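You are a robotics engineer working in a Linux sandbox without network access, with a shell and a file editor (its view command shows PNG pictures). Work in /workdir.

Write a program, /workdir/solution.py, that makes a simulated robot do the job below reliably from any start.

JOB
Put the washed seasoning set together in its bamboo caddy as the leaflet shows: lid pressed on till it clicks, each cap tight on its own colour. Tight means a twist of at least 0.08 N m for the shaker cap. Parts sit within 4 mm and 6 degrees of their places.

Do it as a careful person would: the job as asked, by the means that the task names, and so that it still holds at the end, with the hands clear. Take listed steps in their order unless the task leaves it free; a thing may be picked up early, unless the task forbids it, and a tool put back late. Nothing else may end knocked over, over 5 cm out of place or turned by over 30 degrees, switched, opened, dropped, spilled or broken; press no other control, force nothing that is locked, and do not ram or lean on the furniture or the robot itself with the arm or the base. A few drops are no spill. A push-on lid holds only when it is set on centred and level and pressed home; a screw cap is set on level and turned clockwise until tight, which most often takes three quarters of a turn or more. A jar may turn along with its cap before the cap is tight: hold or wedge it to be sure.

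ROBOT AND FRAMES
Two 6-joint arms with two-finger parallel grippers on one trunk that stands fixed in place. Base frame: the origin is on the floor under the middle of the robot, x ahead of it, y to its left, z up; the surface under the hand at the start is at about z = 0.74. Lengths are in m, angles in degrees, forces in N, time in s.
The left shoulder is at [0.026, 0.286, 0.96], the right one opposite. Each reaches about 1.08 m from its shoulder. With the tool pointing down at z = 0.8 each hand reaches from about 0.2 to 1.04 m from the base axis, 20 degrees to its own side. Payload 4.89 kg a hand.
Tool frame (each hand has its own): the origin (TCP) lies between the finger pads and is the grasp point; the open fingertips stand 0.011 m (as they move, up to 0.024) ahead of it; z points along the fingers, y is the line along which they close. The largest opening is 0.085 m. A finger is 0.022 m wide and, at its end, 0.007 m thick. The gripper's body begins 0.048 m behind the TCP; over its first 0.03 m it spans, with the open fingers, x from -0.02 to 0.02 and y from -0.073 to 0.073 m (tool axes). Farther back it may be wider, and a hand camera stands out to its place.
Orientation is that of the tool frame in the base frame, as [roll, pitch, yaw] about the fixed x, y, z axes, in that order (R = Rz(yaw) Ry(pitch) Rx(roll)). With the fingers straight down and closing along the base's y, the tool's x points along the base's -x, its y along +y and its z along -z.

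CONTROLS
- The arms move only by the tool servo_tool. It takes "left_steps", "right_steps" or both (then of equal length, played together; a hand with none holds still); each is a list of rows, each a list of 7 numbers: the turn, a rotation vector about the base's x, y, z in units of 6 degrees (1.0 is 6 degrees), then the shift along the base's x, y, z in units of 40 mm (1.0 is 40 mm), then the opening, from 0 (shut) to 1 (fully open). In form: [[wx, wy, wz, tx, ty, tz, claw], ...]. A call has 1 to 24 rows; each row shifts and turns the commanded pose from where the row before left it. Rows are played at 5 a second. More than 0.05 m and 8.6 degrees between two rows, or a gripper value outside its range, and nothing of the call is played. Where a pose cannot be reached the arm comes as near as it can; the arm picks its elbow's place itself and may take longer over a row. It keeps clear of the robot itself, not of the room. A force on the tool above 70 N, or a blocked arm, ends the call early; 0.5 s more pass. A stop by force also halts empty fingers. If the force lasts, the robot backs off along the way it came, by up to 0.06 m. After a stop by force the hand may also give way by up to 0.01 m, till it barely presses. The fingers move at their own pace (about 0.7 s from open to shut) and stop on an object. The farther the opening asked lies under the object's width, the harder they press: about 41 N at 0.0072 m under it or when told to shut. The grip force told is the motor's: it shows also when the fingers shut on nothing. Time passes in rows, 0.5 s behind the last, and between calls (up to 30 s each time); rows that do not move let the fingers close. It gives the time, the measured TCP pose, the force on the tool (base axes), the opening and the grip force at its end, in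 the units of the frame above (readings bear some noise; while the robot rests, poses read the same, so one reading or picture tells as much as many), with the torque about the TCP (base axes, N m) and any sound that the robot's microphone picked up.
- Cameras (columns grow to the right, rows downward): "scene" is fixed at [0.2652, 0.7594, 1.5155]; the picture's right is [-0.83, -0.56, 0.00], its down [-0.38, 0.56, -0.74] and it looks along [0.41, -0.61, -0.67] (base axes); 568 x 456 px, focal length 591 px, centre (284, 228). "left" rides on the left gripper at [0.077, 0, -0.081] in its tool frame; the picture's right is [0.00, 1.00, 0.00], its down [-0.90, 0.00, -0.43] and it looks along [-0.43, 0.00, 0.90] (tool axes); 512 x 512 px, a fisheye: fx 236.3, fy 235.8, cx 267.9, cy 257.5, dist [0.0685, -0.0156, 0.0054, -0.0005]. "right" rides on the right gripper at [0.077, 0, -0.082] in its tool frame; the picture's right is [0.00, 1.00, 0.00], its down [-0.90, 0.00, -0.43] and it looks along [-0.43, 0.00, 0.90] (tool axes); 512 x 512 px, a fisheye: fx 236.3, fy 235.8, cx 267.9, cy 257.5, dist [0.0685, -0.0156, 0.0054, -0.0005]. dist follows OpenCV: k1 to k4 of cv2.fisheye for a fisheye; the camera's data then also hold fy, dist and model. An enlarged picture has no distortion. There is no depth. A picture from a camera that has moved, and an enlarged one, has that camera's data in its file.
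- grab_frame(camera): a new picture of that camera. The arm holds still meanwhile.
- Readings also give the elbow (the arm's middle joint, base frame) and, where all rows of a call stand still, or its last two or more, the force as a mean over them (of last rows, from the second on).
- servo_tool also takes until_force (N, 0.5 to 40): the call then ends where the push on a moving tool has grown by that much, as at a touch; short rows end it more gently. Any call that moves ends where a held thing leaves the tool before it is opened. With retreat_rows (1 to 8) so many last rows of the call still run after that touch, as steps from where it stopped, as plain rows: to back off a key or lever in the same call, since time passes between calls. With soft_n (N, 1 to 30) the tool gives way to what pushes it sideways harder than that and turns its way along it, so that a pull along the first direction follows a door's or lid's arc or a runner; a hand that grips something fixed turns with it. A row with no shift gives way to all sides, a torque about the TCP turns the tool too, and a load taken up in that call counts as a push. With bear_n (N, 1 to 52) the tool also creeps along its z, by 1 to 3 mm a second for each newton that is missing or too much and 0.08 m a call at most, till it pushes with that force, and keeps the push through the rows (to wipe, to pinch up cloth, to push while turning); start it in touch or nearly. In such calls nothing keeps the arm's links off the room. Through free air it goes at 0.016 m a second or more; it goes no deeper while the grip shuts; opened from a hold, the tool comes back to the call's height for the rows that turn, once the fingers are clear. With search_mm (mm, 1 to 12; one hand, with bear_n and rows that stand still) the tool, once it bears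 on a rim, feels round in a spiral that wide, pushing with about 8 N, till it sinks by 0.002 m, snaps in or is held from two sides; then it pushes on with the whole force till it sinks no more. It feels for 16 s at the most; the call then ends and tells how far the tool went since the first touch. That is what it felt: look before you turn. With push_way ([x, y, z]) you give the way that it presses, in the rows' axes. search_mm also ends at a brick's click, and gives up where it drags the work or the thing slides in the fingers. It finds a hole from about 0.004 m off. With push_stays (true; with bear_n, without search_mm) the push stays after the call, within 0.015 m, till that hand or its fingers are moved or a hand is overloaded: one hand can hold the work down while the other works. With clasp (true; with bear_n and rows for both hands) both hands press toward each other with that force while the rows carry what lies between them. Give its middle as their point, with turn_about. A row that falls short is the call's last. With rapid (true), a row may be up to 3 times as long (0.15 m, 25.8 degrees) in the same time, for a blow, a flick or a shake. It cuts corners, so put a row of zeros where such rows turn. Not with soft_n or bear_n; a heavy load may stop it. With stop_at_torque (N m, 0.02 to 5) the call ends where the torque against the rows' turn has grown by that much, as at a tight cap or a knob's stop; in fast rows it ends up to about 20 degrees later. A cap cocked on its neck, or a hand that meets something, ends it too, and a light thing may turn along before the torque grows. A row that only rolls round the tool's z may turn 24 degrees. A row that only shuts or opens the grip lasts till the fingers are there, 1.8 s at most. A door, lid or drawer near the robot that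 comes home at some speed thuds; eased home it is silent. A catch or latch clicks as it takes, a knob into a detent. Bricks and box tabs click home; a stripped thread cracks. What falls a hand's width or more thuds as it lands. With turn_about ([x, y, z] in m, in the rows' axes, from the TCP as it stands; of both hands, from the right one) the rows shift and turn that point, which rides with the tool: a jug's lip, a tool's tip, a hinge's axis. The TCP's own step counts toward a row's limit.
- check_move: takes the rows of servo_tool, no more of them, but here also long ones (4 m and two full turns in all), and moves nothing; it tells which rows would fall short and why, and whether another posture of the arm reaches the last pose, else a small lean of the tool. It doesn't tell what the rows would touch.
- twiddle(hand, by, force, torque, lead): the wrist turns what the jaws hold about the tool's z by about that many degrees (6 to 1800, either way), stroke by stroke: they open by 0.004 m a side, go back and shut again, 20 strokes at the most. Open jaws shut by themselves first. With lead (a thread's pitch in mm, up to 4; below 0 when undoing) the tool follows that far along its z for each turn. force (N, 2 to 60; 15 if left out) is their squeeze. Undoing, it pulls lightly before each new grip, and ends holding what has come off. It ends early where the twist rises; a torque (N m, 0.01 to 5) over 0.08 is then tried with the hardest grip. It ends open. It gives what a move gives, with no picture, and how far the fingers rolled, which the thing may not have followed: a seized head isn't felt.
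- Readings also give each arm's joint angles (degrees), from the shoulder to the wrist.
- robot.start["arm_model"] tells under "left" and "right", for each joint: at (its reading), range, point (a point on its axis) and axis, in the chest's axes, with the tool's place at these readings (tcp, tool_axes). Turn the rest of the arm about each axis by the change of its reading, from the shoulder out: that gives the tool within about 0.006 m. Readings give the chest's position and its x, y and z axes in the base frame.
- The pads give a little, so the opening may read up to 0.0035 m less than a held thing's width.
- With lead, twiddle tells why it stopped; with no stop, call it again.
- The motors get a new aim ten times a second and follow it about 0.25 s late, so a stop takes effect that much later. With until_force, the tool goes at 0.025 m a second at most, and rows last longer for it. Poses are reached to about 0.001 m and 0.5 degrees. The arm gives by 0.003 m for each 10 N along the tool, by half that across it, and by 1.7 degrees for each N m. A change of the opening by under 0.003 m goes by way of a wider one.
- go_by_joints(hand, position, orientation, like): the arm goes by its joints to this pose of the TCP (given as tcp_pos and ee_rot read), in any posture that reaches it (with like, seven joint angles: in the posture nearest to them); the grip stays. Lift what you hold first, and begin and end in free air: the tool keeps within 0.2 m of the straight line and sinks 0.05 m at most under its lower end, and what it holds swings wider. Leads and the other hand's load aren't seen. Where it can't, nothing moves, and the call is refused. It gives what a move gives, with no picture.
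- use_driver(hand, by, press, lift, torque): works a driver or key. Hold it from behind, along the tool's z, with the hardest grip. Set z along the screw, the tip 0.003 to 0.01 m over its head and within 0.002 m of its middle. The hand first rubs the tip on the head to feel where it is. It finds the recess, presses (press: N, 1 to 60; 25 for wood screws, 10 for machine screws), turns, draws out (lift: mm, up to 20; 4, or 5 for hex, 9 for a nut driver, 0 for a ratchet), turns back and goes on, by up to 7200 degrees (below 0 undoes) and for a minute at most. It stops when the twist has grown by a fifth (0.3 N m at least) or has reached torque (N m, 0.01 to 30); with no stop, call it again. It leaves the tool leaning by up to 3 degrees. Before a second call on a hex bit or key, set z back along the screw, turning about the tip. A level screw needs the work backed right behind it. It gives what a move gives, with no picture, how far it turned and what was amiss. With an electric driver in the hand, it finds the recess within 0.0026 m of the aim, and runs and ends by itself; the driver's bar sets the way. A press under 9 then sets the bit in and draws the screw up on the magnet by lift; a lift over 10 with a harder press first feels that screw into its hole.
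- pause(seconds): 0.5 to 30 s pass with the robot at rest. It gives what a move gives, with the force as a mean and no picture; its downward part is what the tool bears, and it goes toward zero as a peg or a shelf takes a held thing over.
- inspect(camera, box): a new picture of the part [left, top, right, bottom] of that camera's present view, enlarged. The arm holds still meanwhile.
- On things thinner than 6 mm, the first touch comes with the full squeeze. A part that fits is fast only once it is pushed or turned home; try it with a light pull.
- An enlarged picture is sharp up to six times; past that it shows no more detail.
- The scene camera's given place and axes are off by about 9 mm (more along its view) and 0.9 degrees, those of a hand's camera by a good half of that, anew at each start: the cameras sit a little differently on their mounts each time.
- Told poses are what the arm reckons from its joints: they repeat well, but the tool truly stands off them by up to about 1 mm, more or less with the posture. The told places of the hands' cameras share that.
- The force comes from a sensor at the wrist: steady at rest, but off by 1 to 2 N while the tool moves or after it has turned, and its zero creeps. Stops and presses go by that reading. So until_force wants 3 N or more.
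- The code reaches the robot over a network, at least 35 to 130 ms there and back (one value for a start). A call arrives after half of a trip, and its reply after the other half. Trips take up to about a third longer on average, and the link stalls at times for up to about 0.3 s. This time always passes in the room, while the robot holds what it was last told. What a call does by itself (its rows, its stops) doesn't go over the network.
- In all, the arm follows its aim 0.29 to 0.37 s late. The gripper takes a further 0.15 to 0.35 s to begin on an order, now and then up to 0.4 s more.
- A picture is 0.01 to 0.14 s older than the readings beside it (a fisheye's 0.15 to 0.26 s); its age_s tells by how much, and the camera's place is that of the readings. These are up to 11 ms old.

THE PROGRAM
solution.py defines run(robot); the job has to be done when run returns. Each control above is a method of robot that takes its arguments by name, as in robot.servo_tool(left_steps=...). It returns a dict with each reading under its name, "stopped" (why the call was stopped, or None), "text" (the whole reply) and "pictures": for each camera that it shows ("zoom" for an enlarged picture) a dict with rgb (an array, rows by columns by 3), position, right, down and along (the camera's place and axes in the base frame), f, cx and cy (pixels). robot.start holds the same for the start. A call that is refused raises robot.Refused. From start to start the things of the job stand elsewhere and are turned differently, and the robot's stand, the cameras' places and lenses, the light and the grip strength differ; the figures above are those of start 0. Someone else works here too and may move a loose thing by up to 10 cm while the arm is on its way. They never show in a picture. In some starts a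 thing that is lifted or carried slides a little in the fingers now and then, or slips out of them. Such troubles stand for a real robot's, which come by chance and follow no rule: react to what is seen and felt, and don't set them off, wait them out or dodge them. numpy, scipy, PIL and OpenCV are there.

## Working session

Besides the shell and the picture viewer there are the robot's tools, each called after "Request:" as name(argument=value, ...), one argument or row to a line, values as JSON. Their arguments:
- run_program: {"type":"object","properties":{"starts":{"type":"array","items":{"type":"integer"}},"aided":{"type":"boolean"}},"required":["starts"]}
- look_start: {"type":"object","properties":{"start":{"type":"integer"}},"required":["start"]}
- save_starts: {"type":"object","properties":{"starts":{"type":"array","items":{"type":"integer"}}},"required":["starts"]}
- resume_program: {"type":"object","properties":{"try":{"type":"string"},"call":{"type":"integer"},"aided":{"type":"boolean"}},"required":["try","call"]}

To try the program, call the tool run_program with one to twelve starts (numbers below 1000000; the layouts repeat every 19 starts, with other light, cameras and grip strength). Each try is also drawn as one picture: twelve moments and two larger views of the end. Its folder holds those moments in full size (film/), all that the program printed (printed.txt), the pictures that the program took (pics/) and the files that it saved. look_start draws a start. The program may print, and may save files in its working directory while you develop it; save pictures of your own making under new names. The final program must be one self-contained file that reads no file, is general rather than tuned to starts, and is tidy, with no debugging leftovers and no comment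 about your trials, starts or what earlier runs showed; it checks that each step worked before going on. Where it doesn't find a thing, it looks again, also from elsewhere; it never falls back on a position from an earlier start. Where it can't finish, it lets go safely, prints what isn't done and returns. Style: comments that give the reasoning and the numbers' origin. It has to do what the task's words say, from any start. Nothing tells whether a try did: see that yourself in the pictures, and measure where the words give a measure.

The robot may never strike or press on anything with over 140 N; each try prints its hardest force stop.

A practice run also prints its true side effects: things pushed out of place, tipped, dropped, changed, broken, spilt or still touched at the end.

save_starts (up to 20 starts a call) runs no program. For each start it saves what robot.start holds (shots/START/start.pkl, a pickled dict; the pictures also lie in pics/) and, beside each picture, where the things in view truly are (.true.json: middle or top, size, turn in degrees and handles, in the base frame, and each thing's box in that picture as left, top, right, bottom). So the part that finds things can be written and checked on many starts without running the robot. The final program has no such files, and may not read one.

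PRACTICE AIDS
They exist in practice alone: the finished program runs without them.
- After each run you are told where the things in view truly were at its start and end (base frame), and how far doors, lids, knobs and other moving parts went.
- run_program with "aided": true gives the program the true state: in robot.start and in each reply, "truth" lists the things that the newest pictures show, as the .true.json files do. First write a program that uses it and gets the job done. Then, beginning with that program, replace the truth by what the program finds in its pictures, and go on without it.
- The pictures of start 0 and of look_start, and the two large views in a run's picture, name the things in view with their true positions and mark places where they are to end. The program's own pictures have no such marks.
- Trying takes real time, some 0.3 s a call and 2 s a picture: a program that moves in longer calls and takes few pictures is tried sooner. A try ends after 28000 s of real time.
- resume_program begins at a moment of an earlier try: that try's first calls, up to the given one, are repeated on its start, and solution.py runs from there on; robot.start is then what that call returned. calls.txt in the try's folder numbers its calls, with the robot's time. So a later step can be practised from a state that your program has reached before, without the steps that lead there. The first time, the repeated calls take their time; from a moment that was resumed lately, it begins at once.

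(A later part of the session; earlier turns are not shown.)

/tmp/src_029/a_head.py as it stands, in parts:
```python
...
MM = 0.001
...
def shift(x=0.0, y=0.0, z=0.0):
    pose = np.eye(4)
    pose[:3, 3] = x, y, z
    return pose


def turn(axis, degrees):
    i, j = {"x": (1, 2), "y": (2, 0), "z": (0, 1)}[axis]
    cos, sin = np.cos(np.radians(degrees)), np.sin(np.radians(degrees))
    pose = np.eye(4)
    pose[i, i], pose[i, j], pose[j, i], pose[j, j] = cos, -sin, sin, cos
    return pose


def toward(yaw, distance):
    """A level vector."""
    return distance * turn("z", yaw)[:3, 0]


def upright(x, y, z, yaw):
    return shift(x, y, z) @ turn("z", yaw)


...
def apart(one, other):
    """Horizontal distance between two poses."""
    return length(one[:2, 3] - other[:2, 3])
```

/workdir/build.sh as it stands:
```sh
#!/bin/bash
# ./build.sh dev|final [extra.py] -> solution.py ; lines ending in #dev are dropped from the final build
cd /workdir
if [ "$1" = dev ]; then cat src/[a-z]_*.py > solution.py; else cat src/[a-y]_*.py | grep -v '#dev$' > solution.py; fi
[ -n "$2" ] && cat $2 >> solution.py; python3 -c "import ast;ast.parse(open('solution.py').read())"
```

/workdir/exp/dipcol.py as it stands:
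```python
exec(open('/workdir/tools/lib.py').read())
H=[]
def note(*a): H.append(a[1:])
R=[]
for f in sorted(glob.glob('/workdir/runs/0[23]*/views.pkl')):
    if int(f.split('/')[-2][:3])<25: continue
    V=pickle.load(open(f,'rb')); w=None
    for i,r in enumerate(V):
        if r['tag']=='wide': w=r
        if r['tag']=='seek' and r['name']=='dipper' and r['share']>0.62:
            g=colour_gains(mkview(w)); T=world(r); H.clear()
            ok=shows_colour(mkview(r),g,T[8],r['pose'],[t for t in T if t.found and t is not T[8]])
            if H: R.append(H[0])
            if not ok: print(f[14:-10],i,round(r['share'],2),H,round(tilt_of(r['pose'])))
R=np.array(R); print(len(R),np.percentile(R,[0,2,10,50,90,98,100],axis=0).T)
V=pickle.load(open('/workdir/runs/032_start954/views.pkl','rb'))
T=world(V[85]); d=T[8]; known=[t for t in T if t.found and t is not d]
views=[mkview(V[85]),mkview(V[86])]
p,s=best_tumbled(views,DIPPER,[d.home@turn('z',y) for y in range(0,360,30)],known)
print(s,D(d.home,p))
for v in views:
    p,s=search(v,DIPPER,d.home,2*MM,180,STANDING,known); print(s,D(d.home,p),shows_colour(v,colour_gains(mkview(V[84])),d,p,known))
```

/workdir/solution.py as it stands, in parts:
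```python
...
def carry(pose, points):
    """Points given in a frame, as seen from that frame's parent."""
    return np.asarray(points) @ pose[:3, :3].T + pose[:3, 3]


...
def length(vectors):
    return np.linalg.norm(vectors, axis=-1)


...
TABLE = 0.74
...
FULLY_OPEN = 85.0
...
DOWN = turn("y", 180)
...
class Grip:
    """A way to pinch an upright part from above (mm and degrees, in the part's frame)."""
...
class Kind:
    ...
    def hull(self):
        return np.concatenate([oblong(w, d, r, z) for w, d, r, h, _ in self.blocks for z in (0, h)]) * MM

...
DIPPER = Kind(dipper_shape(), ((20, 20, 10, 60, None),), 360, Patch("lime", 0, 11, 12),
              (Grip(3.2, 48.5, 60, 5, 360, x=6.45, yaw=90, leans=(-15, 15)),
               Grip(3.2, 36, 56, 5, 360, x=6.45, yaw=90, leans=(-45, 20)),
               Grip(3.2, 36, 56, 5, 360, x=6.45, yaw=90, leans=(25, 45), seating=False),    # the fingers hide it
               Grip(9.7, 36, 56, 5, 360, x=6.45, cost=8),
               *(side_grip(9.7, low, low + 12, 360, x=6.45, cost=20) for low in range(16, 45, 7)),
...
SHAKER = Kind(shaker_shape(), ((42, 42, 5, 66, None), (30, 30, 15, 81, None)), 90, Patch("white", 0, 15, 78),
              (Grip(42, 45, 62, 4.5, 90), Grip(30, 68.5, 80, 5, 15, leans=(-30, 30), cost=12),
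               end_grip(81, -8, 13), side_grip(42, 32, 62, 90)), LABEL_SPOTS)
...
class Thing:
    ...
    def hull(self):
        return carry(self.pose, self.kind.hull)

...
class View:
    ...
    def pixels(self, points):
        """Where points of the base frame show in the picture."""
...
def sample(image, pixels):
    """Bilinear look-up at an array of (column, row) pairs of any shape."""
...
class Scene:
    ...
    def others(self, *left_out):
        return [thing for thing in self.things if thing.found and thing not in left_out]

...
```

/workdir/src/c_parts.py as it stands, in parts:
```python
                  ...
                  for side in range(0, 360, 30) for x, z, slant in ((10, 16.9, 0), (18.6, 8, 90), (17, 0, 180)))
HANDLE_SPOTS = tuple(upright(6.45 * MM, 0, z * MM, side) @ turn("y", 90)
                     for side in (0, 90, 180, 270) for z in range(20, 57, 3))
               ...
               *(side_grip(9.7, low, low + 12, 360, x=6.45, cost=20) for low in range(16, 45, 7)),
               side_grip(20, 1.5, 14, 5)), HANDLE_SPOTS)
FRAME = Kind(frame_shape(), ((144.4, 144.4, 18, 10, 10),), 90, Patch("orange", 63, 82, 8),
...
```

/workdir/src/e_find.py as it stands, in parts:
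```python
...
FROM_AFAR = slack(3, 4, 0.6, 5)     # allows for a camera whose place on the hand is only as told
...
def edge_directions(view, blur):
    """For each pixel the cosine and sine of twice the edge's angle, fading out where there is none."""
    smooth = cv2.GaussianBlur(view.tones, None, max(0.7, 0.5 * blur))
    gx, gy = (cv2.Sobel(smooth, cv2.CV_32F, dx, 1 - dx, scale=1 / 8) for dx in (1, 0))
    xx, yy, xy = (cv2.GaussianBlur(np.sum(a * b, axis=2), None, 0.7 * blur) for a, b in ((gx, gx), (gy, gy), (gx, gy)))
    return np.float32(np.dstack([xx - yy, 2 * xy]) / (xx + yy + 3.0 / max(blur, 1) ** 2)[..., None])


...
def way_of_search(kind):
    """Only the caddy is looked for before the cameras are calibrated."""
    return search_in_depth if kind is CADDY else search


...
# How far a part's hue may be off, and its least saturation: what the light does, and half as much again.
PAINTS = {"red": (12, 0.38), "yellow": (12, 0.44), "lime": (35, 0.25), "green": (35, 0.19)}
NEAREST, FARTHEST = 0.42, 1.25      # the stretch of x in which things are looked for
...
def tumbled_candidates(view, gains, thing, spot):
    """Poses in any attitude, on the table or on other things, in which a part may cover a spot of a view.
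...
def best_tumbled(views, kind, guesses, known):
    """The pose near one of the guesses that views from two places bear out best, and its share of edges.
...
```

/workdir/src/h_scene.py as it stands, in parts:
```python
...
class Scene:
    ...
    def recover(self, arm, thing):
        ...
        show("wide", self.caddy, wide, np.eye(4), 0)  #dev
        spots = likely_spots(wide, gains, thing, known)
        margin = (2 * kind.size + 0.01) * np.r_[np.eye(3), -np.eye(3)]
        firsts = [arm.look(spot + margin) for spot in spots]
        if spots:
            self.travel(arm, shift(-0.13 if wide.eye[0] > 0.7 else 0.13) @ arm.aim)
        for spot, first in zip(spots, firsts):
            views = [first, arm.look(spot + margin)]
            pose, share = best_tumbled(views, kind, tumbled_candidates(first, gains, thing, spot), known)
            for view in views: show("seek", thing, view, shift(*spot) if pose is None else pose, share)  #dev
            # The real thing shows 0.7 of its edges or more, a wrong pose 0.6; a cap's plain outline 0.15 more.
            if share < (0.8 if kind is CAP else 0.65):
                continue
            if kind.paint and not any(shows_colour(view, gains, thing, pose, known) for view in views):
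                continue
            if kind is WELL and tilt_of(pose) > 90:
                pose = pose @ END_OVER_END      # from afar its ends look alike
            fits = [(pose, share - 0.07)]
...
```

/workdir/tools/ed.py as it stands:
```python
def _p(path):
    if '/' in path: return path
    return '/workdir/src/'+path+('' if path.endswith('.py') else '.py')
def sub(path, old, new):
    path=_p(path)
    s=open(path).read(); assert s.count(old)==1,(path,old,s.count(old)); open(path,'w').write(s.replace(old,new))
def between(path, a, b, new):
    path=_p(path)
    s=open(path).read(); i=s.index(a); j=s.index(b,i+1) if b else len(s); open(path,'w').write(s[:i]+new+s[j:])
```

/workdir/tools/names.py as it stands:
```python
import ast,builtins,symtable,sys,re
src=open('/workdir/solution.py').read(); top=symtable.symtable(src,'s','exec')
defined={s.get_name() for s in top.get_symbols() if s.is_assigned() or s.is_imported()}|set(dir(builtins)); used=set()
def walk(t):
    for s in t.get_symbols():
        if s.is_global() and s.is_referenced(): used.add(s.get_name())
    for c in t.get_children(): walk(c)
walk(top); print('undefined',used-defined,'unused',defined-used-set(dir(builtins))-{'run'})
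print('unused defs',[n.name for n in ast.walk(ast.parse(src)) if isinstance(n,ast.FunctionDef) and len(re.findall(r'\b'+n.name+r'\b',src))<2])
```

```bash
cd /workdir && export OMP_NUM_THREADS=1 OPENBLAS_NUM_THREADS=1 && python3 - <<'EOF'
import sys; sys.path.insert(0,'tools')
from ed import *
between('c_parts','HANDLE_SPOTS = ','\nCADDY = ','''DIPPER_SPOTS = (*(upright(6.45 * MM, 0, z * MM, side) @ turn("y", 90)
                  for side in (0, 90, 180, 270) for z in range(20, 57, 3)),
                *(shift(*toward(side, 8.5 * MM)[:2], 14 * MM) for side in range(90, 271, 30)))
''')
sub('c_parts','HANDLE_SPOTS)','DIPPER_SPOTS)')
sub('e_find','"lime": (35, 0.25)','"lime": (25, 0.3)')
sub('h_scene','''            pose, share = best_tumbled(views, kind, tumbled_candidates(first, gains, thing, spot), known)
''','''            guesses = tumbled_candidates(first, gains, thing, spot)
            # In its own seat, too little of it may show for a search in all attitudes.
            guesses += [seat @ turn("z", yaw) for seat in thing.base.home @ np.array(thing.seats)
                        if apart(seat, shift(*spot)) < kind.size for yaw in range(0, kind.period or 1, 30)]
            pose, share = best_tumbled(views, kind, guesses, known)
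''')
EOF
python3 exp/dipcol.py; grep -B3 -A12 "v85 " runs/029_start936/log.txt | cut -c1-150; ./build.sh dev exp/intub.py; python3 tools/names.py
```

```text
029_start936 85 0.79 [(np.float32(6.5234985), np.float32(0.019260444))] 103
029_start936 86 0.79 [(np.float32(9.202072), np.float32(0.014287303))] 103
029_start936 90 0.86 [(np.float32(103.40909), np.float32(0.29794076))] 0
032_start954 85 0.67 [(np.float32(3.6444664), np.float32(0.042725805))] 56
032_start954 86 0.67 [(np.float32(-11.986893), np.float32(0.036610134))] 56
032_start955 71 0.86 [(np.float32(101.56674), np.float32(0.30885744))] 0
178 [[-11.987  49.093  89.132  91.722  95.086 100.434 103.409]
 [  0.014   0.181   0.52    0.592   0.664   0.681   0.685]]
0.8211678832116789 [-1.4  1.   1.1 -0.1  0.2 92.9]
0.7942857142857143 [-0.7  1.   0.  -0.   0.  93.6] True
0.8686868686868687 [-1.2  1.   0.   0.1  0.  94.9] False
[291 547s]    ! servo_tool ['heard: thud']
[291 547s] TROUBLE DROPPED
[295 555s]   v84 wide caddy 0.00 F ([0.0, 0.0, 0.0], 0)
[300 559s]   v85 seek dipper 0.79  ([0.788, 0.142, 0.829], -121)
[300 559s]   v86 seek dipper 0.79  ([0.788, 0.142, 0.829], -121)
[300 559s] RECOVERED dipper [0.759 0.146 0.822] 103.1
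[300 559s] PLAN dipper right 55 20 False 73
[306 602s]   v87 meas dipper 0.44  [-12.8  -2.7  -0.7   0.5  -1.1  14. ]
[307 602s]   v88 meas dipper 0.43  [-12.9  -2.7  -0.7   0.5  -1.   14. ]
[307 602s] TROUBLE the dipper is not where it was
[314 616s]   v89 wide caddy 0.00 F ([0.0, 0.0, 0.0], 0)
[321 621s]   v90 seek dipper 0.86  ([0.755, 0.169, 0.756], -100)
[321 621s]   v91 seek dipper 0.86  ([0.755, 0.169, 0.756], -100)
[321 621s] RECOVERED dipper [0.755 0.168 0.788] 0.0
[321 621s] PLAN dipper left 0 3.2 True 22
[325 657s]   v92 meas dipper 0.92  [ 0.1  0.8 -0.1 -0.  -0.  -0.2]
undefined set() unused set()
unused defs ['__getattr__']
```

```bash
cd /workdir && export OMP_NUM_THREADS=1 OPENBLAS_NUM_THREADS=1 && python3 - <<'EOF'
import sys; sys.path.insert(0,'tools')
from ed import *
sub('e_find','"lime": (25, 0.3)','"lime": (30, 0.15)')
EOF
python3 exp/dipcol.py; ./build.sh final; awk 'length>120 {print FILENAME":"FNR": "length": "$0}' src/[a-y]_*.py | grep -v '#dev$'
```

```text
029_start936 85 0.79 [(np.float32(6.5234985), np.float32(0.019260444))] 103
029_start936 86 0.79 [(np.float32(9.202072), np.float32(0.014287303))] 103
032_start954 85 0.67 [(np.float32(3.6444664), np.float32(0.042725805))] 56
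032_start954 86 0.67 [(np.float32(-11.986893), np.float32(0.036610134))] 56
178 [[-11.987  49.093  89.132  91.722  95.086 100.434 103.409]
 [  0.014   0.181   0.52    0.592   0.664   0.681   0.685]]
0.8211678832116789 [-1.4  1.   1.1 -0.1  0.2 92.9]
0.7942857142857143 [-0.7  1.   0.  -0.   0.  93.6] True
0.8686868686868687 [-1.2  1.   0.   0.1  0.  94.9] False
src/c_parts.py:166: 121:     return Grip(height, low, top, min(5, (FULLY_OPEN - height) / 2), 5, cost=20, seating=False, righting=True, ends=True)
src/c_parts.py:312: 121:         """Whether it is at that pose, or up to `high` above it, by a stricter rule than the job's 4 mm and 6 degrees."""
src/e_find.py:87: 122:     there = sample(edge_directions(view, round(blur, 1)), view.pixels(carry(pose, outline.points[some]) + moves[:, None]))
src/g_plan.py:33: 124:             yield 90, upright(0, 0, grip.width / 2 * MM, around) @ turn("x", 90) @ upright(0, 0, grip.low * MM, side) @ DOWN
src/g_plan.py:113: 124:         dislikes += 20 * (length(tools[:, :3, 3] - mishap[:3, 3]) < 0.015) * (np.abs(tools[:, :3, 1] @ mishap[:3, 1]) > 0.9)
src/h_scene.py:53: 122:         floor = max([TABLE + SHAKER.height] + [part.hull[:, 2].max() for part in self.others(load, self.leaflet)]) + 0.015
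src/h_scene.py:152: 125:                 pose, share = way_of_search(kind)(view, kind, guess, 4 * MM, 180 if kind is DIPPER else 6, FROM_AFAR, covers)
src/i_job.py:122: 121:         """The open hand's poses above a part, near it and on it. The last stretch runs along the faces to be pinched."""
```

```bash
cd /workdir && python3 - <<'EOF'
import sys; sys.path.insert(0,'tools')
from ed import *
sub('c_parts','''    return Grip(height, low, top, min(5, (FULLY_OPEN - height) / 2), 5, cost=20, seating=False, righting=True, ends=True)''','''    gap = min(5, (FULLY_OPEN - height) / 2)
    return Grip(height, low, top, gap, 5, cost=20, seating=False, righting=True, ends=True)''')
sub('c_parts','''"""Whether it is at that pose, or up to `high` above it, by a stricter rule than the job's 4 mm and 6 degrees."""''','''"""Whether it is at that pose, or up to `high` above it; stricter than the job's 4 mm and 6 degrees."""''')
sub('e_find','''    there = sample(edge_directions(view, round(blur, 1)), view.pixels(carry(pose, outline.points[some]) + moves[:, None]))''','''    pixels = view.pixels(carry(pose, outline.points[some]) + moves[:, None])
    there = sample(edge_directions(view, round(blur, 1)), pixels)''')
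sub('g_plan','''            yield 90, upright(0, 0, grip.width / 2 * MM, around) @ turn("x", 90) @ upright(0, 0, grip.low * MM, side) @ DOWN''','''            across = upright(0, 0, grip.width / 2 * MM, around) @ turn("x", 90)
            yield 90, across @ upright(0, 0, grip.low * MM, side) @ DOWN''')
sub('g_plan','''        dislikes += 20 * (length(tools[:, :3, 3] - mishap[:3, 3]) < 0.015) * (np.abs(tools[:, :3, 1] @ mishap[:3, 1]) > 0.9)''','''        same_spot = length(tools[:, :3, 3] - mishap[:3, 3]) < 0.015
        dislikes += 20 * (same_spot & (np.abs(tools[:, :3, 1] @ mishap[:3, 1]) > 0.9))''')
sub('h_scene','''        floor = max([TABLE + SHAKER.height] + [part.hull[:, 2].max() for part in self.others(load, self.leaflet)]) + 0.015''','''        tops = [part.hull[:, 2].max() for part in self.others(load, self.leaflet)]
        floor = max([TABLE + SHAKER.height, *tops]) + 0.015''')
sub('h_scene','''                pose, share = way_of_search(kind)(view, kind, guess, 4 * MM, 180 if kind is DIPPER else 6, FROM_AFAR, covers)''','''                swing = 180 if kind is DIPPER else 6    # the wide view hardly shows its handle
                pose, share = way_of_search(kind)(view, kind, guess, 4 * MM, swing, FROM_AFAR, covers)''')
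sub('i_job','''"""The open hand's poses above a part, near it and on it. The last stretch runs along the faces to be pinched."""''','''"""The open hand's poses above a part, near it and on it. The last stretch runs along the pinched faces."""''')
EOF
sed -n '108,200p' src/f_arm.py; sed -n 75,92p src/e_find.py; ./build.sh final; awk 'length>120' solution.py | wc -l; grep -n -i "note(\|show(\|_STATE\|#dev\|start [0-9]\|run [0-9]\|trial\|pickle\|open(" solution.py; wc solution.py; python3 tools/names.py
```

```text
    def call(self, control, **arguments):
        try:
            reply = getattr(self.robot, control)(**arguments)
        except self.robot.Refused as refusal:
            raise Trouble(f"{control} was refused: {refusal}") from refusal
        self.readings.update(reply)
        self.heard_snap |= "snap" in reply["text"] or "click" in reply["text"]
        return reply

    def play(self, poses, may_stop=False, **options):
        """Moves through the poses, one row each, and returns the last reply."""
        for first in range(0, len(poses), 24):
            part = [self.drawn_in(pose) for pose in poses[first:first + 24]]
            changes = map(change_between, [self.aim, *part], part)
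            rows = [np.r_[np.degrees(c[3:]) / 6, c[:3] / 0.04, self.claw / FULLY_OPEN].tolist() for c in changes]
            reply = self.call("servo_tool", **{f"{self.side}_steps": rows}, **options)
            short = "out of reach" in reply["text"]
            self.aim = self.pose if reply["stopped"] or short else part[-1]
            if short or (reply["stopped"] and not may_stop):
                raise Trouble(reply["stopped"] or f"the {self.side} hand could not reach its aim")
            if reply["stopped"]:
                break
        return reply

    def move(self, goal, step=0.04):
        return self.play(self.line(self.aim, goal, step))

    def rise(self, height, step=0.015):
        return self.move(shift(z=height) @ self.aim, step)

    def feel(self, *goals, force=4.0):
        """Moves slowly by way of the goals until it meets something; tells whether it did."""
        poses = [pose for leg in itertools.pairwise([self.aim, *goals]) for pose in self.line(*leg, 4 * MM, ease=False)]
        return bool(self.play(poses, may_stop=True, until_force=force)["stopped"])

    def settle(self):
        """Waits in free air: pictures are up to 0.26 s older than the pose that comes with them."""
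        self.call("pause", seconds=0.5)
        off = change_between(self.aim, self.pose)
        # More than the arm's own 1 mm and 0.5 degrees: a stop or a push has changed the command.
        if length(off[:3]) > 1.0 * MM or length(off[3:]) > np.radians(0.6):
            self.aim = self.pose

    def set_claw(self, opening):
        self.claw = float(np.clip(opening, 0, FULLY_OPEN))
        return self.play([self.aim] * 2)

    def look(self, points=None):
        """A picture from the hand's camera, enlarged round these points if they lie close enough together."""
        opening = round(max(self.opening, 0))
        picture = None
        if points is not None:
            whole = View(self.robot.start["pictures"][self.side], self.pose, self.mount, opening)
            pixels = whole.pixels(points)
            low, high, size = pixels.min(axis=0), pixels.max(axis=0), whole.rgb.shape[0]
            # No finer than the sharp six times; a wide box would be stretched at its edges and gain nothing.
            half = max((high - low).max() / 2 + 8, size / 12)
            if half < size / 3.6:
                middle = np.clip((low + high) / 2, half, size - half)
                box = [int(round(value)) for value in (*(middle - half), *(middle + half))]
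                picture = self.call("inspect", camera=self.side, box=box)["pictures"]["zoom"]
        if picture is None:
            picture = self.call("grab_frame", camera=self.side)["pictures"][self.side]
        return View(picture, camera_pose(picture) @ inverse(self.told_mount), self.mount, opening)


def camera_pose(picture):
    pose = shift(*picture["position"])
    axes = np.c_[picture["right"], picture["down"], picture["along"]]
    pose[:3, :3] = Rotation.from_matrix(axes).as_matrix()
    return pose


    gx, gy = (cv2.Sobel(smooth, cv2.CV_32F, dx, 1 - dx, scale=1 / 8) for dx in (1, 0))
    xx, yy, xy = (cv2.GaussianBlur(np.sum(a * b, axis=2), None, 0.7 * blur) for a, b in ((gx, gx), (gy, gy), (gx, gy)))
    return np.float32(np.dstack([xx - yy, 2 * xy]) / (xx + yy + 3.0 / max(blur, 1) ** 2)[..., None])


def best_shift(view, kind, pose, moves, blur, covers=()):
    """The pose after that one of the moves which lays its outline best on the picture's edges, and a score."""
    outline = Outline(view, kind.shape, pose, covers)
    if len(outline.points) < 25:
        return pose, -1.0
    some = np.linspace(0, len(outline.points) - 1, min(120, len(outline.points))).astype(int)
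    nx, ny = outline.normals[some].T
    pixels = view.pixels(carry(pose, outline.points[some]) + moves[:, None])
    there = sample(edge_directions(view, round(blur, 1)), pixels)
    scores = (there[..., 0] @ (nx * nx - ny * ny) + there[..., 1] @ (2 * nx * ny)) / len(some)
    return shift(*moves[np.argmax(scores)]) @ pose, scores.max()


0
  2125  14234 109539 solution.py
undefined set() unused set()
unused defs ['run']
```

Request:
run_program(
  starts=[116,117,118,119,120,121,122,123,124,125,126,127],
)

```text
start 116: the program ran to its end; ended at 909 s after 521 calls; force stops 0; side effects: none; picture: runs/033_start116/film.png
truly, at the start (base frame, m): clear tub middle [0.875, 0.246, 0.776], turned -95.0 degrees; dipper well middle [0.791, -0.168, 0.763], turned -68.0 degrees; corner cup middle [0.872, -0.187, 0.765], turned -108.0 degrees; corner cup middle [0.834, -0.296, 0.765], turned 114.0 degrees; corner cup middle [0.674, -0.356, 0.765], turned 12.0 degrees; corner cup middle [0.607, -0.103, 0.765], turned -40.0 degrees; little dipper middle [0.584, -0.271, 0.77], turned 178.0 degrees; seal frame middle [0.653, 0.109, 0.745], turned 91.0 degrees; chilli shaker middle [0.677, -0.486, 0.78], turned -5.0 degrees; cumin shaker middle [0.954, -0.428, 0.78], turned 86.0 degrees; peppercorn shaker middle [0.783, -0.377, 0.78], turned -177.0 degrees; tub lid middle [0.859, 0.448, 0.756], turned 35.0 degrees; shaker cap middle [0.689, -0.207, 0.748], turned 4.0 degrees; shaker cap middle [0.612, -0.012, 0.748], turned -124.0 degrees; shaker cap middle [0.958, -0.258, 0.748], turned -111.0 degrees; bamboo caddy middle [0.84, -0.003, 0.752], turned -90.0 degrees
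truly, at the end (base frame, m): clear tub middle [0.84, 0.033, 0.784], turned -90.0 degrees; corner cup middle [0.873, -0.001, 0.777], turned -90.0 degrees; corner cup middle [0.807, -0.001, 0.777], turned 179.0 degrees; corner cup middle [0.807, 0.066, 0.777], turned 90.0 degrees; corner cup middle [0.874, 0.066, 0.777], turned 0.0 degrees; little dipper middle [0.84, 0.033, 0.788], turned -90.0 degrees; seal frame middle [0.84, 0.033, 0.819], turned 90.0 degrees; chilli shaker middle [0.904, -0.088, 0.788], turned -1.0 degrees; cumin shaker middle [0.841, -0.088, 0.788], turned 90.0 degrees; peppercorn shaker middle [0.776, -0.088, 0.788], turned 180.0 degrees; tub lid middle [0.84, 0.033, 0.834], turned 0.0 degrees; shaker cap middle [0.904, -0.088, 0.825], turned -176.0 degrees; shaker cap middle [0.841, -0.088, 0.825], turned 40.0 degrees; shaker cap middle [0.776, -0.088, 0.825], turned 93.0 degrees
Trouble: stopped in row 10 (left hand): the held thing left the tool; the commanded pose is now the measured one.
Trouble: stopped in row 8 (left hand): the held thing left the tool; the commanded pose is now the measured one.
Trouble: the green cap is not where it was.

start 117: the program ran to its end; ended at 1024 s after 569 calls; force stops 0; side effects: none; picture: runs/033_start117/film.png
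truly, at the start (base frame, m): clear tub middle [0.952, 0.296, 0.776], turned 86.0 degrees; dipper well middle [0.826, 0.238, 0.763], turned 103.0 degrees; corner cup middle [0.983, -0.22, 0.765], turned 99.0 degrees; corner cup middle [0.849, -0.237, 0.765], turned -110.0 degrees; corner cup middle [0.887, -0.474, 0.765], turned -62.0 degrees; corner cup middle [0.735, -0.176, 0.765], turned 106.0 degrees; little dipper middle [0.834, -0.127, 0.77], turned 174.0 degrees; seal frame middle [0.704, 0.268, 0.745], turned 99.0 degrees; chilli shaker middle [0.688, -0.052, 0.78], turned 24.0 degrees; cumin shaker middle [0.724, -0.345, 0.78], turned -163.0 degrees; peppercorn shaker middle [0.805, -0.364, 0.78], turned -31.0 degrees; tub lid middle [0.798, 0.477, 0.756], turned -97.0 degrees; shaker cap middle [0.881, -0.133, 0.748], turned -7.0 degrees; shaker cap middle [0.63, -0.146, 0.748], turned 166.0 degrees; shaker cap middle [0.602, -0.031, 0.748], turned 103.0 degrees; bamboo caddy middle [0.84, 0.047, 0.752], turned -90.0 degrees
truly, at the end (base frame, m): clear tub middle [0.841, 0.083, 0.784], turned 90.0 degrees; dipper well middle [0.84, 0.084, 0.775], turned 90.0 degrees; corner cup middle [0.808, 0.116, 0.777], turned 90.0 degrees; corner cup middle [0.874, 0.116, 0.777], turned 0.0 degrees; corner cup middle [0.874, 0.049, 0.777], turned -90.0 degrees; corner cup middle [0.808, 0.05, 0.777], turned 180.0 degrees; little dipper middle [0.84, 0.083, 0.788], turned -90.0 degrees; seal frame middle [0.84, 0.083, 0.819], turned 90.0 degrees; chilli shaker middle [0.903, -0.038, 0.788], turned 0.0 degrees; cumin shaker middle [0.84, -0.038, 0.788], turned 180.0 degrees; peppercorn shaker middle [0.776, -0.038, 0.788], turned -1.0 degrees; tub lid middle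 [0.841, 0.083, 0.834], turned -90.0 degrees; shaker cap middle [0.903, -0.038, 0.825], turned 173.0 degrees; shaker cap middle [0.84, -0.038, 0.825], turned 0.0 degrees; shaker cap middle [0.776, -0.038, 0.825], turned -78.0 degrees
Trouble: the corner cup is not where it was.
Trouble: stopped in row 9 (left hand): the held thing left the tool; the commanded pose is now the measured one.

start 118: the program ran to its end; ended at 786 s after 469 calls; force stops 0; side effects: none; picture: runs/033_start118/film.png
truly, at the start (base frame, m): clear tub middle [0.863, 0.169, 0.776], turned -101.0 degrees; dipper well middle [0.859, -0.208, 0.763], turned 91.0 degrees; corner cup middle [0.856, -0.538, 0.765], turned 156.0 degrees; corner cup middle [0.652, -0.356, 0.765], turned 87.0 degrees; corner cup middle [0.778, -0.407, 0.765], turned 6.0 degrees; corner cup middle [0.948, -0.355, 0.765], turned 115.0 degrees; little dipper middle [0.86, -0.278, 0.77], turned 10.0 degrees; seal frame middle [0.648, 0.229, 0.745], turned -135.0 degrees; chilli shaker middle [0.637, -0.566, 0.78], turned -98.0 degrees; cumin shaker middle [0.651, -0.44, 0.78], turned 157.0 degrees; peppercorn shaker middle [0.725, -0.255, 0.78], turned -135.0 degrees; tub lid middle [0.738, 0.432, 0.756], turned 77.0 degrees; shaker cap middle [0.647, -0.264, 0.748], turned -8.0 degrees; shaker cap middle [0.58, -0.459, 0.748], turned -136.0 degrees; shaker cap middle [0.93, -0.261, 0.748], turned -21.0 degrees; bamboo caddy middle [0.79, -0.053, 0.752], turned -90.0 degrees
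truly, at the end (base frame, m): clear tub middle [0.791, -0.014, 0.784], turned -91.0 degrees; dipper well middle [0.79, -0.014, 0.775], turned 90.0 degrees; corner cup middle [0.824, -0.048, 0.777], turned -90.0 degrees; corner cup middle [0.757, -0.046, 0.777], turned 179.0 degrees; corner cup middle [0.824, 0.019, 0.777], turned -1.0 degrees; corner cup middle [0.758, 0.02, 0.777], turned 89.0 degrees; little dipper middle [0.791, -0.014, 0.788], turned -90.0 degrees; seal frame middle [0.791, -0.013, 0.819], turned 179.0 degrees; chilli shaker middle [0.855, -0.138, 0.788], turned -90.0 degrees; cumin shaker middle [0.791, -0.137, 0.788], turned 179.0 degrees; peppercorn shaker middle [0.726, -0.136, 0.788], turned -90.0 degrees; tub lid middle [0.791, -0.014, 0.834], turned -1.0 degrees; shaker cap middle [0.855, -0.138, 0.825], turned -175.0 degrees; shaker cap middle [0.791, -0.137, 0.825], turned 73.0 degrees; shaker cap middle [0.726, -0.136, 0.825], turned 174.0 degrees

start 119: the program ran to its end; ended at 814 s after 478 calls; force stops 0; side effects: none; picture: runs/033_start119/film.png
truly, at the start (base frame, m): clear tub middle [0.845, 0.407, 0.776], turned -177.0 degrees; dipper well middle [0.638, 0.142, 0.763], turned -79.0 degrees; corner cup middle [0.724, -0.144, 0.765], turned -83.0 degrees; corner cup middle [0.918, -0.184, 0.765], turned 37.0 degrees; corner cup middle [0.785, -0.041, 0.765], turned -16.0 degrees; corner cup middle [0.814, -0.179, 0.765], turned 171.0 degrees; little dipper middle [0.669, -0.013, 0.77], turned -126.0 degrees; seal frame middle [0.638, 0.384, 0.745], turned -15.0 degrees; chilli shaker middle [0.614, -0.311, 0.78], turned -159.0 degrees; cumin shaker middle [0.909, -0.317, 0.78], turned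 -170.0 degrees; peppercorn shaker middle [0.923, -0.066, 0.78], turned 149.0 degrees; tub lid middle [0.746, 0.632, 0.756], turned 102.0 degrees; shaker cap middle [0.726, -0.232, 0.748], turned 68.0 degrees; shaker cap middle [0.806, -0.393, 0.748], turned 17.0 degrees; shaker cap middle [0.578, -0.103, 0.748], turned -84.0 degrees; bamboo caddy middle [0.79, 0.147, 0.752], turned -90.0 degrees
truly, at the end (base frame, m): clear tub middle [0.79, 0.185, 0.784], turned 179.0 degrees; corner cup middle [0.824, 0.217, 0.777], turned -1.0 degrees; corner cup middle [0.758, 0.219, 0.777], turned 89.0 degrees; corner cup middle [0.823, 0.151, 0.777], turned -91.0 degrees; corner cup middle [0.757, 0.152, 0.777], turned 179.0 degrees; seal frame middle [0.79, 0.186, 0.819], turned -1.0 degrees; chilli shaker middle [0.853, 0.061, 0.788], turned -91.0 degrees; cumin shaker middle [0.789, 0.062, 0.788], turned 179.0 degrees; peppercorn shaker middle [0.725, 0.063, 0.788], turned 89.0 degrees; tub lid middle [0.79, 0.185, 0.834], turned 89.0 degrees; shaker cap middle [0.853, 0.061, 0.825], turned -99.0 degrees; shaker cap middle [0.789, 0.062, 0.825], turned -135.0 degrees; shaker cap middle [0.725, 0.063, 0.825], turned 110.0 degrees; bamboo caddy middle [0.79, 0.148, 0.752], turned -91.0 degrees

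start 120: the program ran to its end; ended at 829 s after 471 calls; force stops 0; side effects: none; picture: runs/033_start120/film.png
truly, at the start (base frame, m): clear tub middle [0.872, 0.402, 0.776], turned -86.0 degrees; dipper well middle [0.66, 0.546, 0.763], turned -168.0 degrees; corner cup middle [0.815, -0.039, 0.765], turned -119.0 degrees; corner cup middle [0.92, -0.053, 0.765], turned -101.0 degrees; corner cup middle [0.693, -0.141, 0.765], turned -41.0 degrees; corner cup middle [0.963, -0.192, 0.765], turned 40.0 degrees; little dipper middle [0.613, 0.264, 0.77], turned 177.0 degrees; seal frame middle [0.654, 0.38, 0.745], turned -101.0 degrees; chilli shaker middle [0.799, -0.203, 0.78], turned -100.0 degrees; cumin shaker middle [0.754, -0.299, 0.78], turned -22.0 degrees; peppercorn shaker middle [0.685, -0.253, 0.78], turned -106.0 degrees; tub lid middle [0.823, 0.614, 0.756], turned -31.0 degrees; shaker cap middle [0.641, -0.038, 0.748], turned -153.0 degrees; shaker cap middle [0.574, -0.041, 0.748], turned -125.0 degrees; shaker cap middle [0.579, 0.158, 0.748], turned -157.0 degrees; bamboo caddy middle [0.79, 0.147, 0.752], turned -90.0 degrees
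truly, at the end (base frame, m): clear tub middle [0.79, 0.184, 0.784], turned -91.0 degrees; dipper well middle [0.79, 0.184, 0.775], turned 180.0 degrees; corner cup middle [0.823, 0.15, 0.777], turned -91.0 degrees; corner cup middle [0.757, 0.151, 0.777], turned 179.0 degrees; corner cup middle [0.824, 0.217, 0.777], turned -1.0 degrees; corner cup middle [0.757, 0.218, 0.777], turned 89.0 degrees; seal frame middle [0.79, 0.185, 0.819], turned -90.0 degrees; chilli shaker middle [0.855, 0.062, 0.788], turned -91.0 degrees; cumin shaker middle [0.791, 0.062, 0.788], turned 0.0 degrees; peppercorn shaker middle [0.727, 0.063, 0.788], turned -91.0 degrees; tub lid middle [0.79, 0.184, 0.834], turned -91.0 degrees; shaker cap middle [0.855, 0.062, 0.825], turned 41.0 degrees; shaker cap middle [0.791, 0.062, 0.825], turned 70.0 degrees; shaker cap middle [0.727, 0.063, 0.825], turned 8.0 degrees; bamboo caddy middle [0.791, 0.148, 0.752], turned -90.0 degrees

start 121: the program ran to its end; ended at 857 s after 483 calls; force stops 0; side effects: none; picture: runs/033_start121/film.png
truly, at the start (base frame, m): clear tub middle [0.86, 0.205, 0.776], turned -94.0 degrees; dipper well middle [0.636, -0.098, 0.763], turned -100.0 degrees; corner cup middle [0.917, -0.235, 0.765], turned 76.0 degrees; corner cup middle [0.581, -0.485, 0.765], turned -68.0 degrees; corner cup middle [0.741, -0.236, 0.765], turned 91.0 degrees; corner cup middle [0.709, -0.351, 0.765], turned 107.0 degrees; little dipper middle [0.79, -0.319, 0.77], turned 82.0 degrees; seal frame middle [0.649, 0.161, 0.745], turned -91.0 degrees; chilli shaker middle [0.781, -0.484, 0.78], turned 171.0 degrees; cumin shaker middle [0.8, -0.385, 0.78], turned 164.0 degrees; peppercorn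 shaker middle [0.897, -0.382, 0.78], turned 133.0 degrees; tub lid middle [0.774, 0.438, 0.756], turned -133.0 degrees; shaker cap middle [0.601, -0.308, 0.748], turned -33.0 degrees; shaker cap middle [0.65, -0.025, 0.748], turned -32.0 degrees; shaker cap middle [0.568, -0.124, 0.748], turned 136.0 degrees; bamboo caddy middle [0.79, -0.053, 0.752], turned -90.0 degrees
truly, at the end (base frame, m): clear tub middle [0.791, -0.017, 0.784], turned -90.0 degrees; dipper well middle [0.791, -0.017, 0.775], turned -90.0 degrees; corner cup middle [0.825, 0.016, 0.777], turned 0.0 degrees; corner cup middle [0.825, -0.05, 0.777], turned -90.0 degrees; corner cup middle [0.759, 0.017, 0.777], turned 90.0 degrees; corner cup middle [0.758, -0.05, 0.777], turned -180.0 degrees; little dipper middle [0.791, -0.017, 0.788], turned -90.0 degrees; seal frame middle [0.792, -0.017, 0.819], turned -90.0 degrees; chilli shaker middle [0.855, -0.138, 0.788], turned -180.0 degrees; cumin shaker middle [0.791, -0.138, 0.788], turned 180.0 degrees; peppercorn shaker middle [0.727, -0.138, 0.788], turned 180.0 degrees; tub lid middle [0.791, -0.017, 0.834], turned -180.0 degrees; shaker cap middle [0.855, -0.138, 0.825], turned 162.0 degrees; shaker cap middle [0.791, -0.138, 0.825], turned 133.0 degrees; shaker cap middle [0.727, -0.138, 0.825], turned -44.0 degrees

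start 122: the program ran to its end; ended at 951 s after 566 calls; force stops 0; side effects: none; picture: runs/033_start122/film.png
truly, at the start (base frame, m): clear tub middle [0.976, 0.323, 0.776], turned 137.0 degrees; dipper well middle [0.73, 0.067, 0.763], turned 51.0 degrees; corner cup middle [1.009, -0.256, 0.765], turned 39.0 degrees; corner cup middle [0.651, -0.148, 0.765], turned 91.0 degrees; corner cup middle [0.834, -0.129, 0.765], turned 101.0 degrees; corner cup middle [0.758, -0.293, 0.765], turned -65.0 degrees; little dipper middle [0.748, 0.01, 0.77], turned 140.0 degrees; seal frame middle [0.731, 0.314, 0.745], turned -102.0 degrees; chilli shaker middle [1.024, -0.426, 0.78], turned -43.0 degrees; cumin shaker middle [0.865, -0.331, 0.78], turned -94.0 degrees; peppercorn shaker middle [0.736, -0.39, 0.78], turned -21.0 degrees; tub lid middle [0.924, 0.584, 0.756], turned 75.0 degrees; shaker cap middle [0.931, -0.156, 0.748], turned -22.0 degrees; shaker cap middle [0.744, -0.133, 0.748], turned -2.0 degrees; shaker cap middle [0.671, -0.301, 0.748], turned -156.0 degrees; bamboo caddy middle [0.89, 0.047, 0.752], turned -90.0 degrees
truly, at the end (base frame, m): clear tub middle [0.89, 0.084, 0.784], turned 90.0 degrees; dipper well middle [0.89, 0.084, 0.775], turned 89.0 degrees; corner cup middle [0.856, 0.052, 0.777], turned 180.0 degrees; corner cup middle [0.923, 0.051, 0.777], turned -91.0 degrees; corner cup middle [0.924, 0.117, 0.777], turned 0.0 degrees; corner cup middle [0.858, 0.118, 0.777], turned 89.0 degrees; little dipper middle [0.89, 0.083, 0.788], turned -90.0 degrees; seal frame middle [0.89, 0.084, 0.819], turned -90.0 degrees; chilli shaker middle [0.953, -0.038, 0.788], turned -1.0 degrees; cumin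 shaker middle [0.889, -0.038, 0.788], turned -91.0 degrees; peppercorn shaker middle [0.825, -0.038, 0.788], turned -1.0 degrees; tub lid middle [0.89, 0.084, 0.834], turned 0.0 degrees; shaker cap middle [0.953, -0.038, 0.825], turned 158.0 degrees; shaker cap middle [0.889, -0.038, 0.825], turned 177.0 degrees; shaker cap middle [0.825, -0.038, 0.825], turned 38.0 degrees

start 123: the program ran to its end; ended at 881 s after 508 calls; force stops 0; side effects: none; picture: runs/033_start123/film.png
truly, at the start (base frame, m): clear tub middle [0.841, 0.277, 0.776], turned -69.0 degrees; dipper well middle [0.572, 0.036, 0.763], turned 152.0 degrees; corner cup middle [0.667, -0.328, 0.765], turned -125.0 degrees; corner cup middle [0.838, -0.134, 0.765], turned 51.0 degrees; corner cup middle [0.682, -0.171, 0.765], turned 11.0 degrees; corner cup middle [0.601, -0.05, 0.765], turned 178.0 degrees; little dipper middle [0.932, 0.04, 0.77], turned 89.0 degrees; seal frame middle [0.633, 0.267, 0.745], turned -89.0 degrees; chilli shaker middle [0.845, -0.286, 0.78], turned 41.0 degrees; cumin shaker middle [0.953, -0.314, 0.78], turned 27.0 degrees; peppercorn shaker middle [0.732, -0.495, 0.78], turned 45.0 degrees; tub lid middle [0.677, 0.475, 0.756], turned 106.0 degrees; shaker cap middle [0.932, -0.187, 0.748], turned -161.0 degrees; shaker cap middle [0.563, -0.154, 0.748], turned 100.0 degrees; shaker cap middle [0.581, -0.226, 0.748], turned 67.0 degrees; bamboo caddy middle [0.79, 0.047, 0.752], turned -90.0 degrees
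truly, at the end (base frame, m): clear tub middle [0.791, 0.086, 0.784], turned -90.0 degrees; corner cup middle [0.823, 0.052, 0.777], turned -91.0 degrees; corner cup middle [0.758, 0.119, 0.777], turned 89.0 degrees; corner cup middle [0.825, 0.119, 0.777], turned -1.0 degrees; corner cup middle [0.758, 0.053, 0.777], turned 179.0 degrees; little dipper middle [0.791, 0.086, 0.788], turned -89.0 degrees; seal frame middle [0.792, 0.086, 0.819], turned -90.0 degrees; chilli shaker middle [0.854, -0.037, 0.788], turned 90.0 degrees; cumin shaker middle [0.79, -0.038, 0.788], turned 90.0 degrees; peppercorn shaker middle [0.726, -0.037, 0.788], turned 90.0 degrees; tub lid middle [0.791, 0.086, 0.834], turned 90.0 degrees; shaker cap middle [0.854, -0.037, 0.825], turned 34.0 degrees; shaker cap middle [0.79, -0.038, 0.825], turned -66.0 degrees; shaker cap middle [0.726, -0.037, 0.825], turned -98.0 degrees
Trouble: the dipper needs another grasp.

start 124: the program ran to its end; ended at 991 s after 554 calls; force stops 0; side effects: none; picture: runs/033_start124/film.png
truly, at the start (base frame, m): clear tub middle [0.864, 0.399, 0.776], turned -91.0 degrees; dipper well middle [0.931, 0.013, 0.763], turned 25.0 degrees; corner cup middle [0.931, -0.074, 0.765], turned -163.0 degrees; corner cup middle [0.752, -0.315, 0.765], turned -90.0 degrees; corner cup middle [0.806, -0.208, 0.765], turned -162.0 degrees; corner cup middle [0.687, -0.182, 0.765], turned 46.0 degrees; little dipper middle [0.653, 0.214, 0.77], turned -170.0 degrees; seal frame middle [0.687, 0.413, 0.745], turned 2.0 degrees; chilli shaker middle [0.562, -0.271, 0.78], turned 35.0 degrees; cumin shaker middle [0.568, -0.065, 0.78], turned -105.0 degrees; peppercorn shaker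 middle [0.616, 0.098, 0.78], turned -89.0 degrees; tub lid middle [0.659, 0.626, 0.756], turned -142.0 degrees; shaker cap middle [0.773, -0.093, 0.748], turned 42.0 degrees; shaker cap middle [0.933, -0.318, 0.748], turned 178.0 degrees; shaker cap middle [0.593, 0.184, 0.748], turned 18.0 degrees; bamboo caddy middle [0.79, 0.147, 0.752], turned -90.0 degrees
truly, at the end (base frame, m): clear tub middle [0.791, 0.183, 0.784], turned -90.0 degrees; dipper well middle [0.791, 0.183, 0.775], turned -90.0 degrees; corner cup middle [0.757, 0.15, 0.777], turned 180.0 degrees; corner cup middle [0.823, 0.149, 0.777], turned -91.0 degrees; corner cup middle [0.757, 0.217, 0.777], turned 90.0 degrees; corner cup middle [0.824, 0.216, 0.777], turned 0.0 degrees; seal frame middle [0.791, 0.183, 0.819], turned 0.0 degrees; chilli shaker middle [0.854, 0.062, 0.788], turned 90.0 degrees; cumin shaker middle [0.79, 0.063, 0.788], turned -90.0 degrees; peppercorn shaker middle [0.726, 0.063, 0.788], turned -91.0 degrees; tub lid middle [0.791, 0.183, 0.834], turned 179.0 degrees; shaker cap middle [0.854, 0.062, 0.825], turned -116.0 degrees; shaker cap middle [0.79, 0.063, 0.825], turned 27.0 degrees; shaker cap middle [0.726, 0.063, 0.825], turned -176.0 degrees; bamboo caddy middle [0.79, 0.148, 0.752], turned -90.0 degrees
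Trouble: the corner cup is not where it was.
Trouble: stopped in row 1 (left hand): the held thing left the tool; the commanded pose is now the measured one.
Trouble: stopped in row 5 (left hand): the held thing left the tool; the commanded pose is now the measured one.

start 125: the program ran to its end; ended at 929 s after 507 calls; force stops 0; side effects: none; picture: runs/033_start125/film.png
truly, at the start (base frame, m): clear tub middle [0.8, 0.323, 0.776], turned -95.0 degrees; dipper well middle [0.582, 0.083, 0.763], turned 170.0 degrees; corner cup middle [0.822, -0.074, 0.765], turned -85.0 degrees; corner cup middle [0.931, -0.297, 0.765], turned -86.0 degrees; corner cup middle [0.616, -0.142, 0.765], turned 29.0 degrees; corner cup middle [0.555, -0.312, 0.765], turned 179.0 degrees; little dipper middle [0.558, -0.026, 0.77], turned 82.0 degrees; seal frame middle [0.604, 0.328, 0.745], turned -92.0 degrees; chilli shaker middle [1.01, -0.186, 0.78], turned 85.0 degrees; cumin shaker middle [0.652, -0.325, 0.78], turned 24.0 degrees; peppercorn shaker middle [0.846, -0.413, 0.78], turned 66.0 degrees; tub lid middle [0.814, 0.555, 0.756], turned -118.0 degrees; shaker cap middle [0.645, -0.012, 0.748], turned 63.0 degrees; shaker cap middle [0.735, -0.104, 0.748], turned -77.0 degrees; shaker cap middle [0.893, -0.15, 0.748], turned -9.0 degrees; bamboo caddy middle [0.79, 0.097, 0.752], turned -90.0 degrees
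truly, at the end (base frame, m): clear tub middle [0.792, 0.134, 0.784], turned -91.0 degrees; dipper well middle [0.792, 0.134, 0.775], turned 179.0 degrees; corner cup middle [0.825, 0.167, 0.777], turned -1.0 degrees; corner cup middle [0.758, 0.102, 0.777], turned 179.0 degrees; corner cup middle [0.76, 0.168, 0.777], turned 89.0 degrees; corner cup middle [0.824, 0.1, 0.777], turned -92.0 degrees; little dipper middle [0.792, 0.134, 0.788], turned -91.0 degrees; seal frame middle [0.792, 0.134, 0.819], turned -91.0 degrees; chilli shaker middle [0.854, 0.012, 0.788], turned 89.0 degrees; cumin shaker middle [0.79, 0.013, 0.788], turned 89.0 degrees; peppercorn shaker middle [0.726, 0.014, 0.788], turned 89.0 degrees; tub lid middle [0.792, 0.134, 0.834], turned 180.0 degrees; shaker cap middle [0.854, 0.012, 0.825], turned -103.0 degrees; shaker cap middle [0.79, 0.013, 0.825], turned 102.0 degrees; shaker cap middle [0.726, 0.014, 0.825], turned -176.0 degrees
Trouble: stopped in row 8 (left hand): the held thing left the tool; the commanded pose is now the measured one.
Trouble: stopped in row 8 (left hand): the held thing left the tool; the commanded pose is now the measured one.

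start 126: the program ran to its end; ended at 829 s after 493 calls; force stops 0; side effects: none; picture: runs/033_start126/film.png
truly, at the start (base frame, m): clear tub middle [0.859, 0.317, 0.776], turned -56.0 degrees; dipper well middle [0.678, 0.033, 0.763], turned 56.0 degrees; corner cup middle [0.919, -0.16, 0.765], turned -127.0 degrees; corner cup middle [0.75, -0.471, 0.765], turned 47.0 degrees; corner cup middle [0.816, -0.164, 0.765], turned -174.0 degrees; corner cup middle [0.678, -0.156, 0.765], turned -98.0 degrees; little dipper middle [0.728, -0.28, 0.77], turned -133.0 degrees; seal frame middle [0.657, 0.338, 0.745], turned 74.0 degrees; chilli shaker middle [0.691, -0.374, 0.78], turned 101.0 degrees; cumin shaker middle [0.898, -0.43, 0.78], turned 71.0 degrees; peppercorn shaker middle [0.882, -0.337, 0.78], turned -156.0 degrees; tub lid middle [0.724, 0.555, 0.756], turned -178.0 degrees; shaker cap middle [0.629, -0.066, 0.748], turned -91.0 degrees; shaker cap middle [0.641, -0.269, 0.748], turned -46.0 degrees; shaker cap middle [0.814, -0.253, 0.748], turned 53.0 degrees; bamboo caddy middle [0.84, 0.047, 0.752], turned -90.0 degrees
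truly, at the end (base frame, m): clear tub middle [0.842, 0.085, 0.784], turned -90.0 degrees; dipper well middle [0.842, 0.085, 0.775], turned 89.0 degrees; corner cup middle [0.875, 0.117, 0.777], turned -1.0 degrees; corner cup middle [0.809, 0.119, 0.777], turned 89.0 degrees; corner cup middle [0.809, 0.053, 0.777], turned 179.0 degrees; corner cup middle [0.875, 0.051, 0.777], turned -90.0 degrees; little dipper middle [0.842, 0.084, 0.788], turned -92.0 degrees; seal frame middle [0.842, 0.085, 0.819], turned 90.0 degrees; chilli shaker middle [0.903, -0.039, 0.788], turned 90.0 degrees; cumin shaker middle [0.84, -0.037, 0.788], turned 90.0 degrees; peppercorn shaker middle [0.776, -0.038, 0.788], turned -91.0 degrees; tub lid middle [0.842, 0.085, 0.834], turned -179.0 degrees; shaker cap middle [0.903, -0.039, 0.825], turned 88.0 degrees; shaker cap middle [0.84, -0.037, 0.825], turned 148.0 degrees; shaker cap middle [0.776, -0.038, 0.825], turned -113.0 degrees

start 127: the program ran to its end; ended at 838 s after 467 calls; force stops 0; side effects: none; picture: runs/033_start127/film.png
truly, at the start (base frame, m): clear tub middle [0.787, 0.264, 0.776], turned 90.0 degrees; dipper well middle [0.62, -0.031, 0.763], turned -172.0 degrees; corner cup middle [0.858, -0.14, 0.765], turned -120.0 degrees; corner cup middle [0.801, -0.443, 0.765], turned -78.0 degrees; corner cup middle [0.628, 0.056, 0.765], turned -73.0 degrees; corner cup middle [0.737, -0.228, 0.765], turned 135.0 degrees; little dipper middle [0.59, -0.153, 0.77], turned 170.0 degrees; seal frame middle [0.603, 0.278, 0.745], turned 76.0 degrees; chilli shaker middle [0.618, -0.345, 0.78], turned -73.0 degrees; cumin shaker middle [0.636, -0.095, 0.78], turned -104.0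 degrees; peppercorn shaker middle [0.712, -0.385, 0.78], turned -88.0 degrees; tub lid middle [0.925, 0.47, 0.756], turned 94.0 degrees; shaker cap middle [0.722, -0.127, 0.748], turned 132.0 degrees; shaker cap middle [0.899, -0.33, 0.748], turned -103.0 degrees; shaker cap middle [0.637, -0.452, 0.748], turned -119.0 degrees; bamboo caddy middle [0.79, 0.047, 0.752], turned -90.0 degrees
truly, at the end (base frame, m): clear tub middle [0.792, 0.086, 0.784], turned 89.0 degrees; dipper well middle [0.792, 0.086, 0.775], turned 179.0 degrees; corner cup middle [0.826, 0.052, 0.777], turned -91.0 degrees; corner cup middle [0.76, 0.12, 0.777], turned 89.0 degrees; corner cup middle [0.826, 0.119, 0.777], turned -1.0 degrees; corner cup middle [0.759, 0.053, 0.777], turned 180.0 degrees; little dipper middle [0.792, 0.087, 0.788], turned -91.0 degrees; seal frame middle [0.792, 0.086, 0.819], turned 89.0 degrees; chilli shaker middle [0.855, -0.037, 0.788], turned -91.0 degrees; cumin shaker middle [0.791, -0.036, 0.788], turned -91.0 degrees; peppercorn shaker middle [0.727, -0.036, 0.788], turned -90.0 degrees; tub lid middle [0.792, 0.086, 0.834], turned 90.0 degrees; shaker cap middle [0.855, -0.037, 0.825], turned -48.0 degrees; shaker cap middle [0.791, -0.036, 0.825], turned 91.0 degrees; shaker cap middle [0.727, -0.036, 0.825], turned 91.0 degrees
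```

```bash
cd /workdir && ls runs/033_start119 runs/033_start119/film; ls runs/033_start119/pics | tail -5; ls runs/033_start119/pics | wc -l; grep -n -m3 "bear_n" runs/033_start119/calls.txt | cut -c1-200; tail -3 runs/033_start119/calls.txt | cut -c1-200; grep -c "torque" runs/033_start119/calls.txt;  grep "torque" runs/033_start119/calls.txt | tail -4 | cut -c1-250
```

```text
runs/033_start119:
calls.txt
film
film.png
pics
printed.txt
solution.py

runs/033_start119/film:
00_0s.png
01_39s.png
02_60s.png
03_98s.png
04_143s.png
05_187s.png
06_261s.png
07_330s.png
08_462s.png
09_635s.png
10_708s.png
11_814s.png
526_zoom.png
527_zoom.json
527_zoom.png
528_zoom.json
528_zoom.png
268
476 809.3 s inspect
477 813.4 s servo_tool
478 814.4 s pause
0
```

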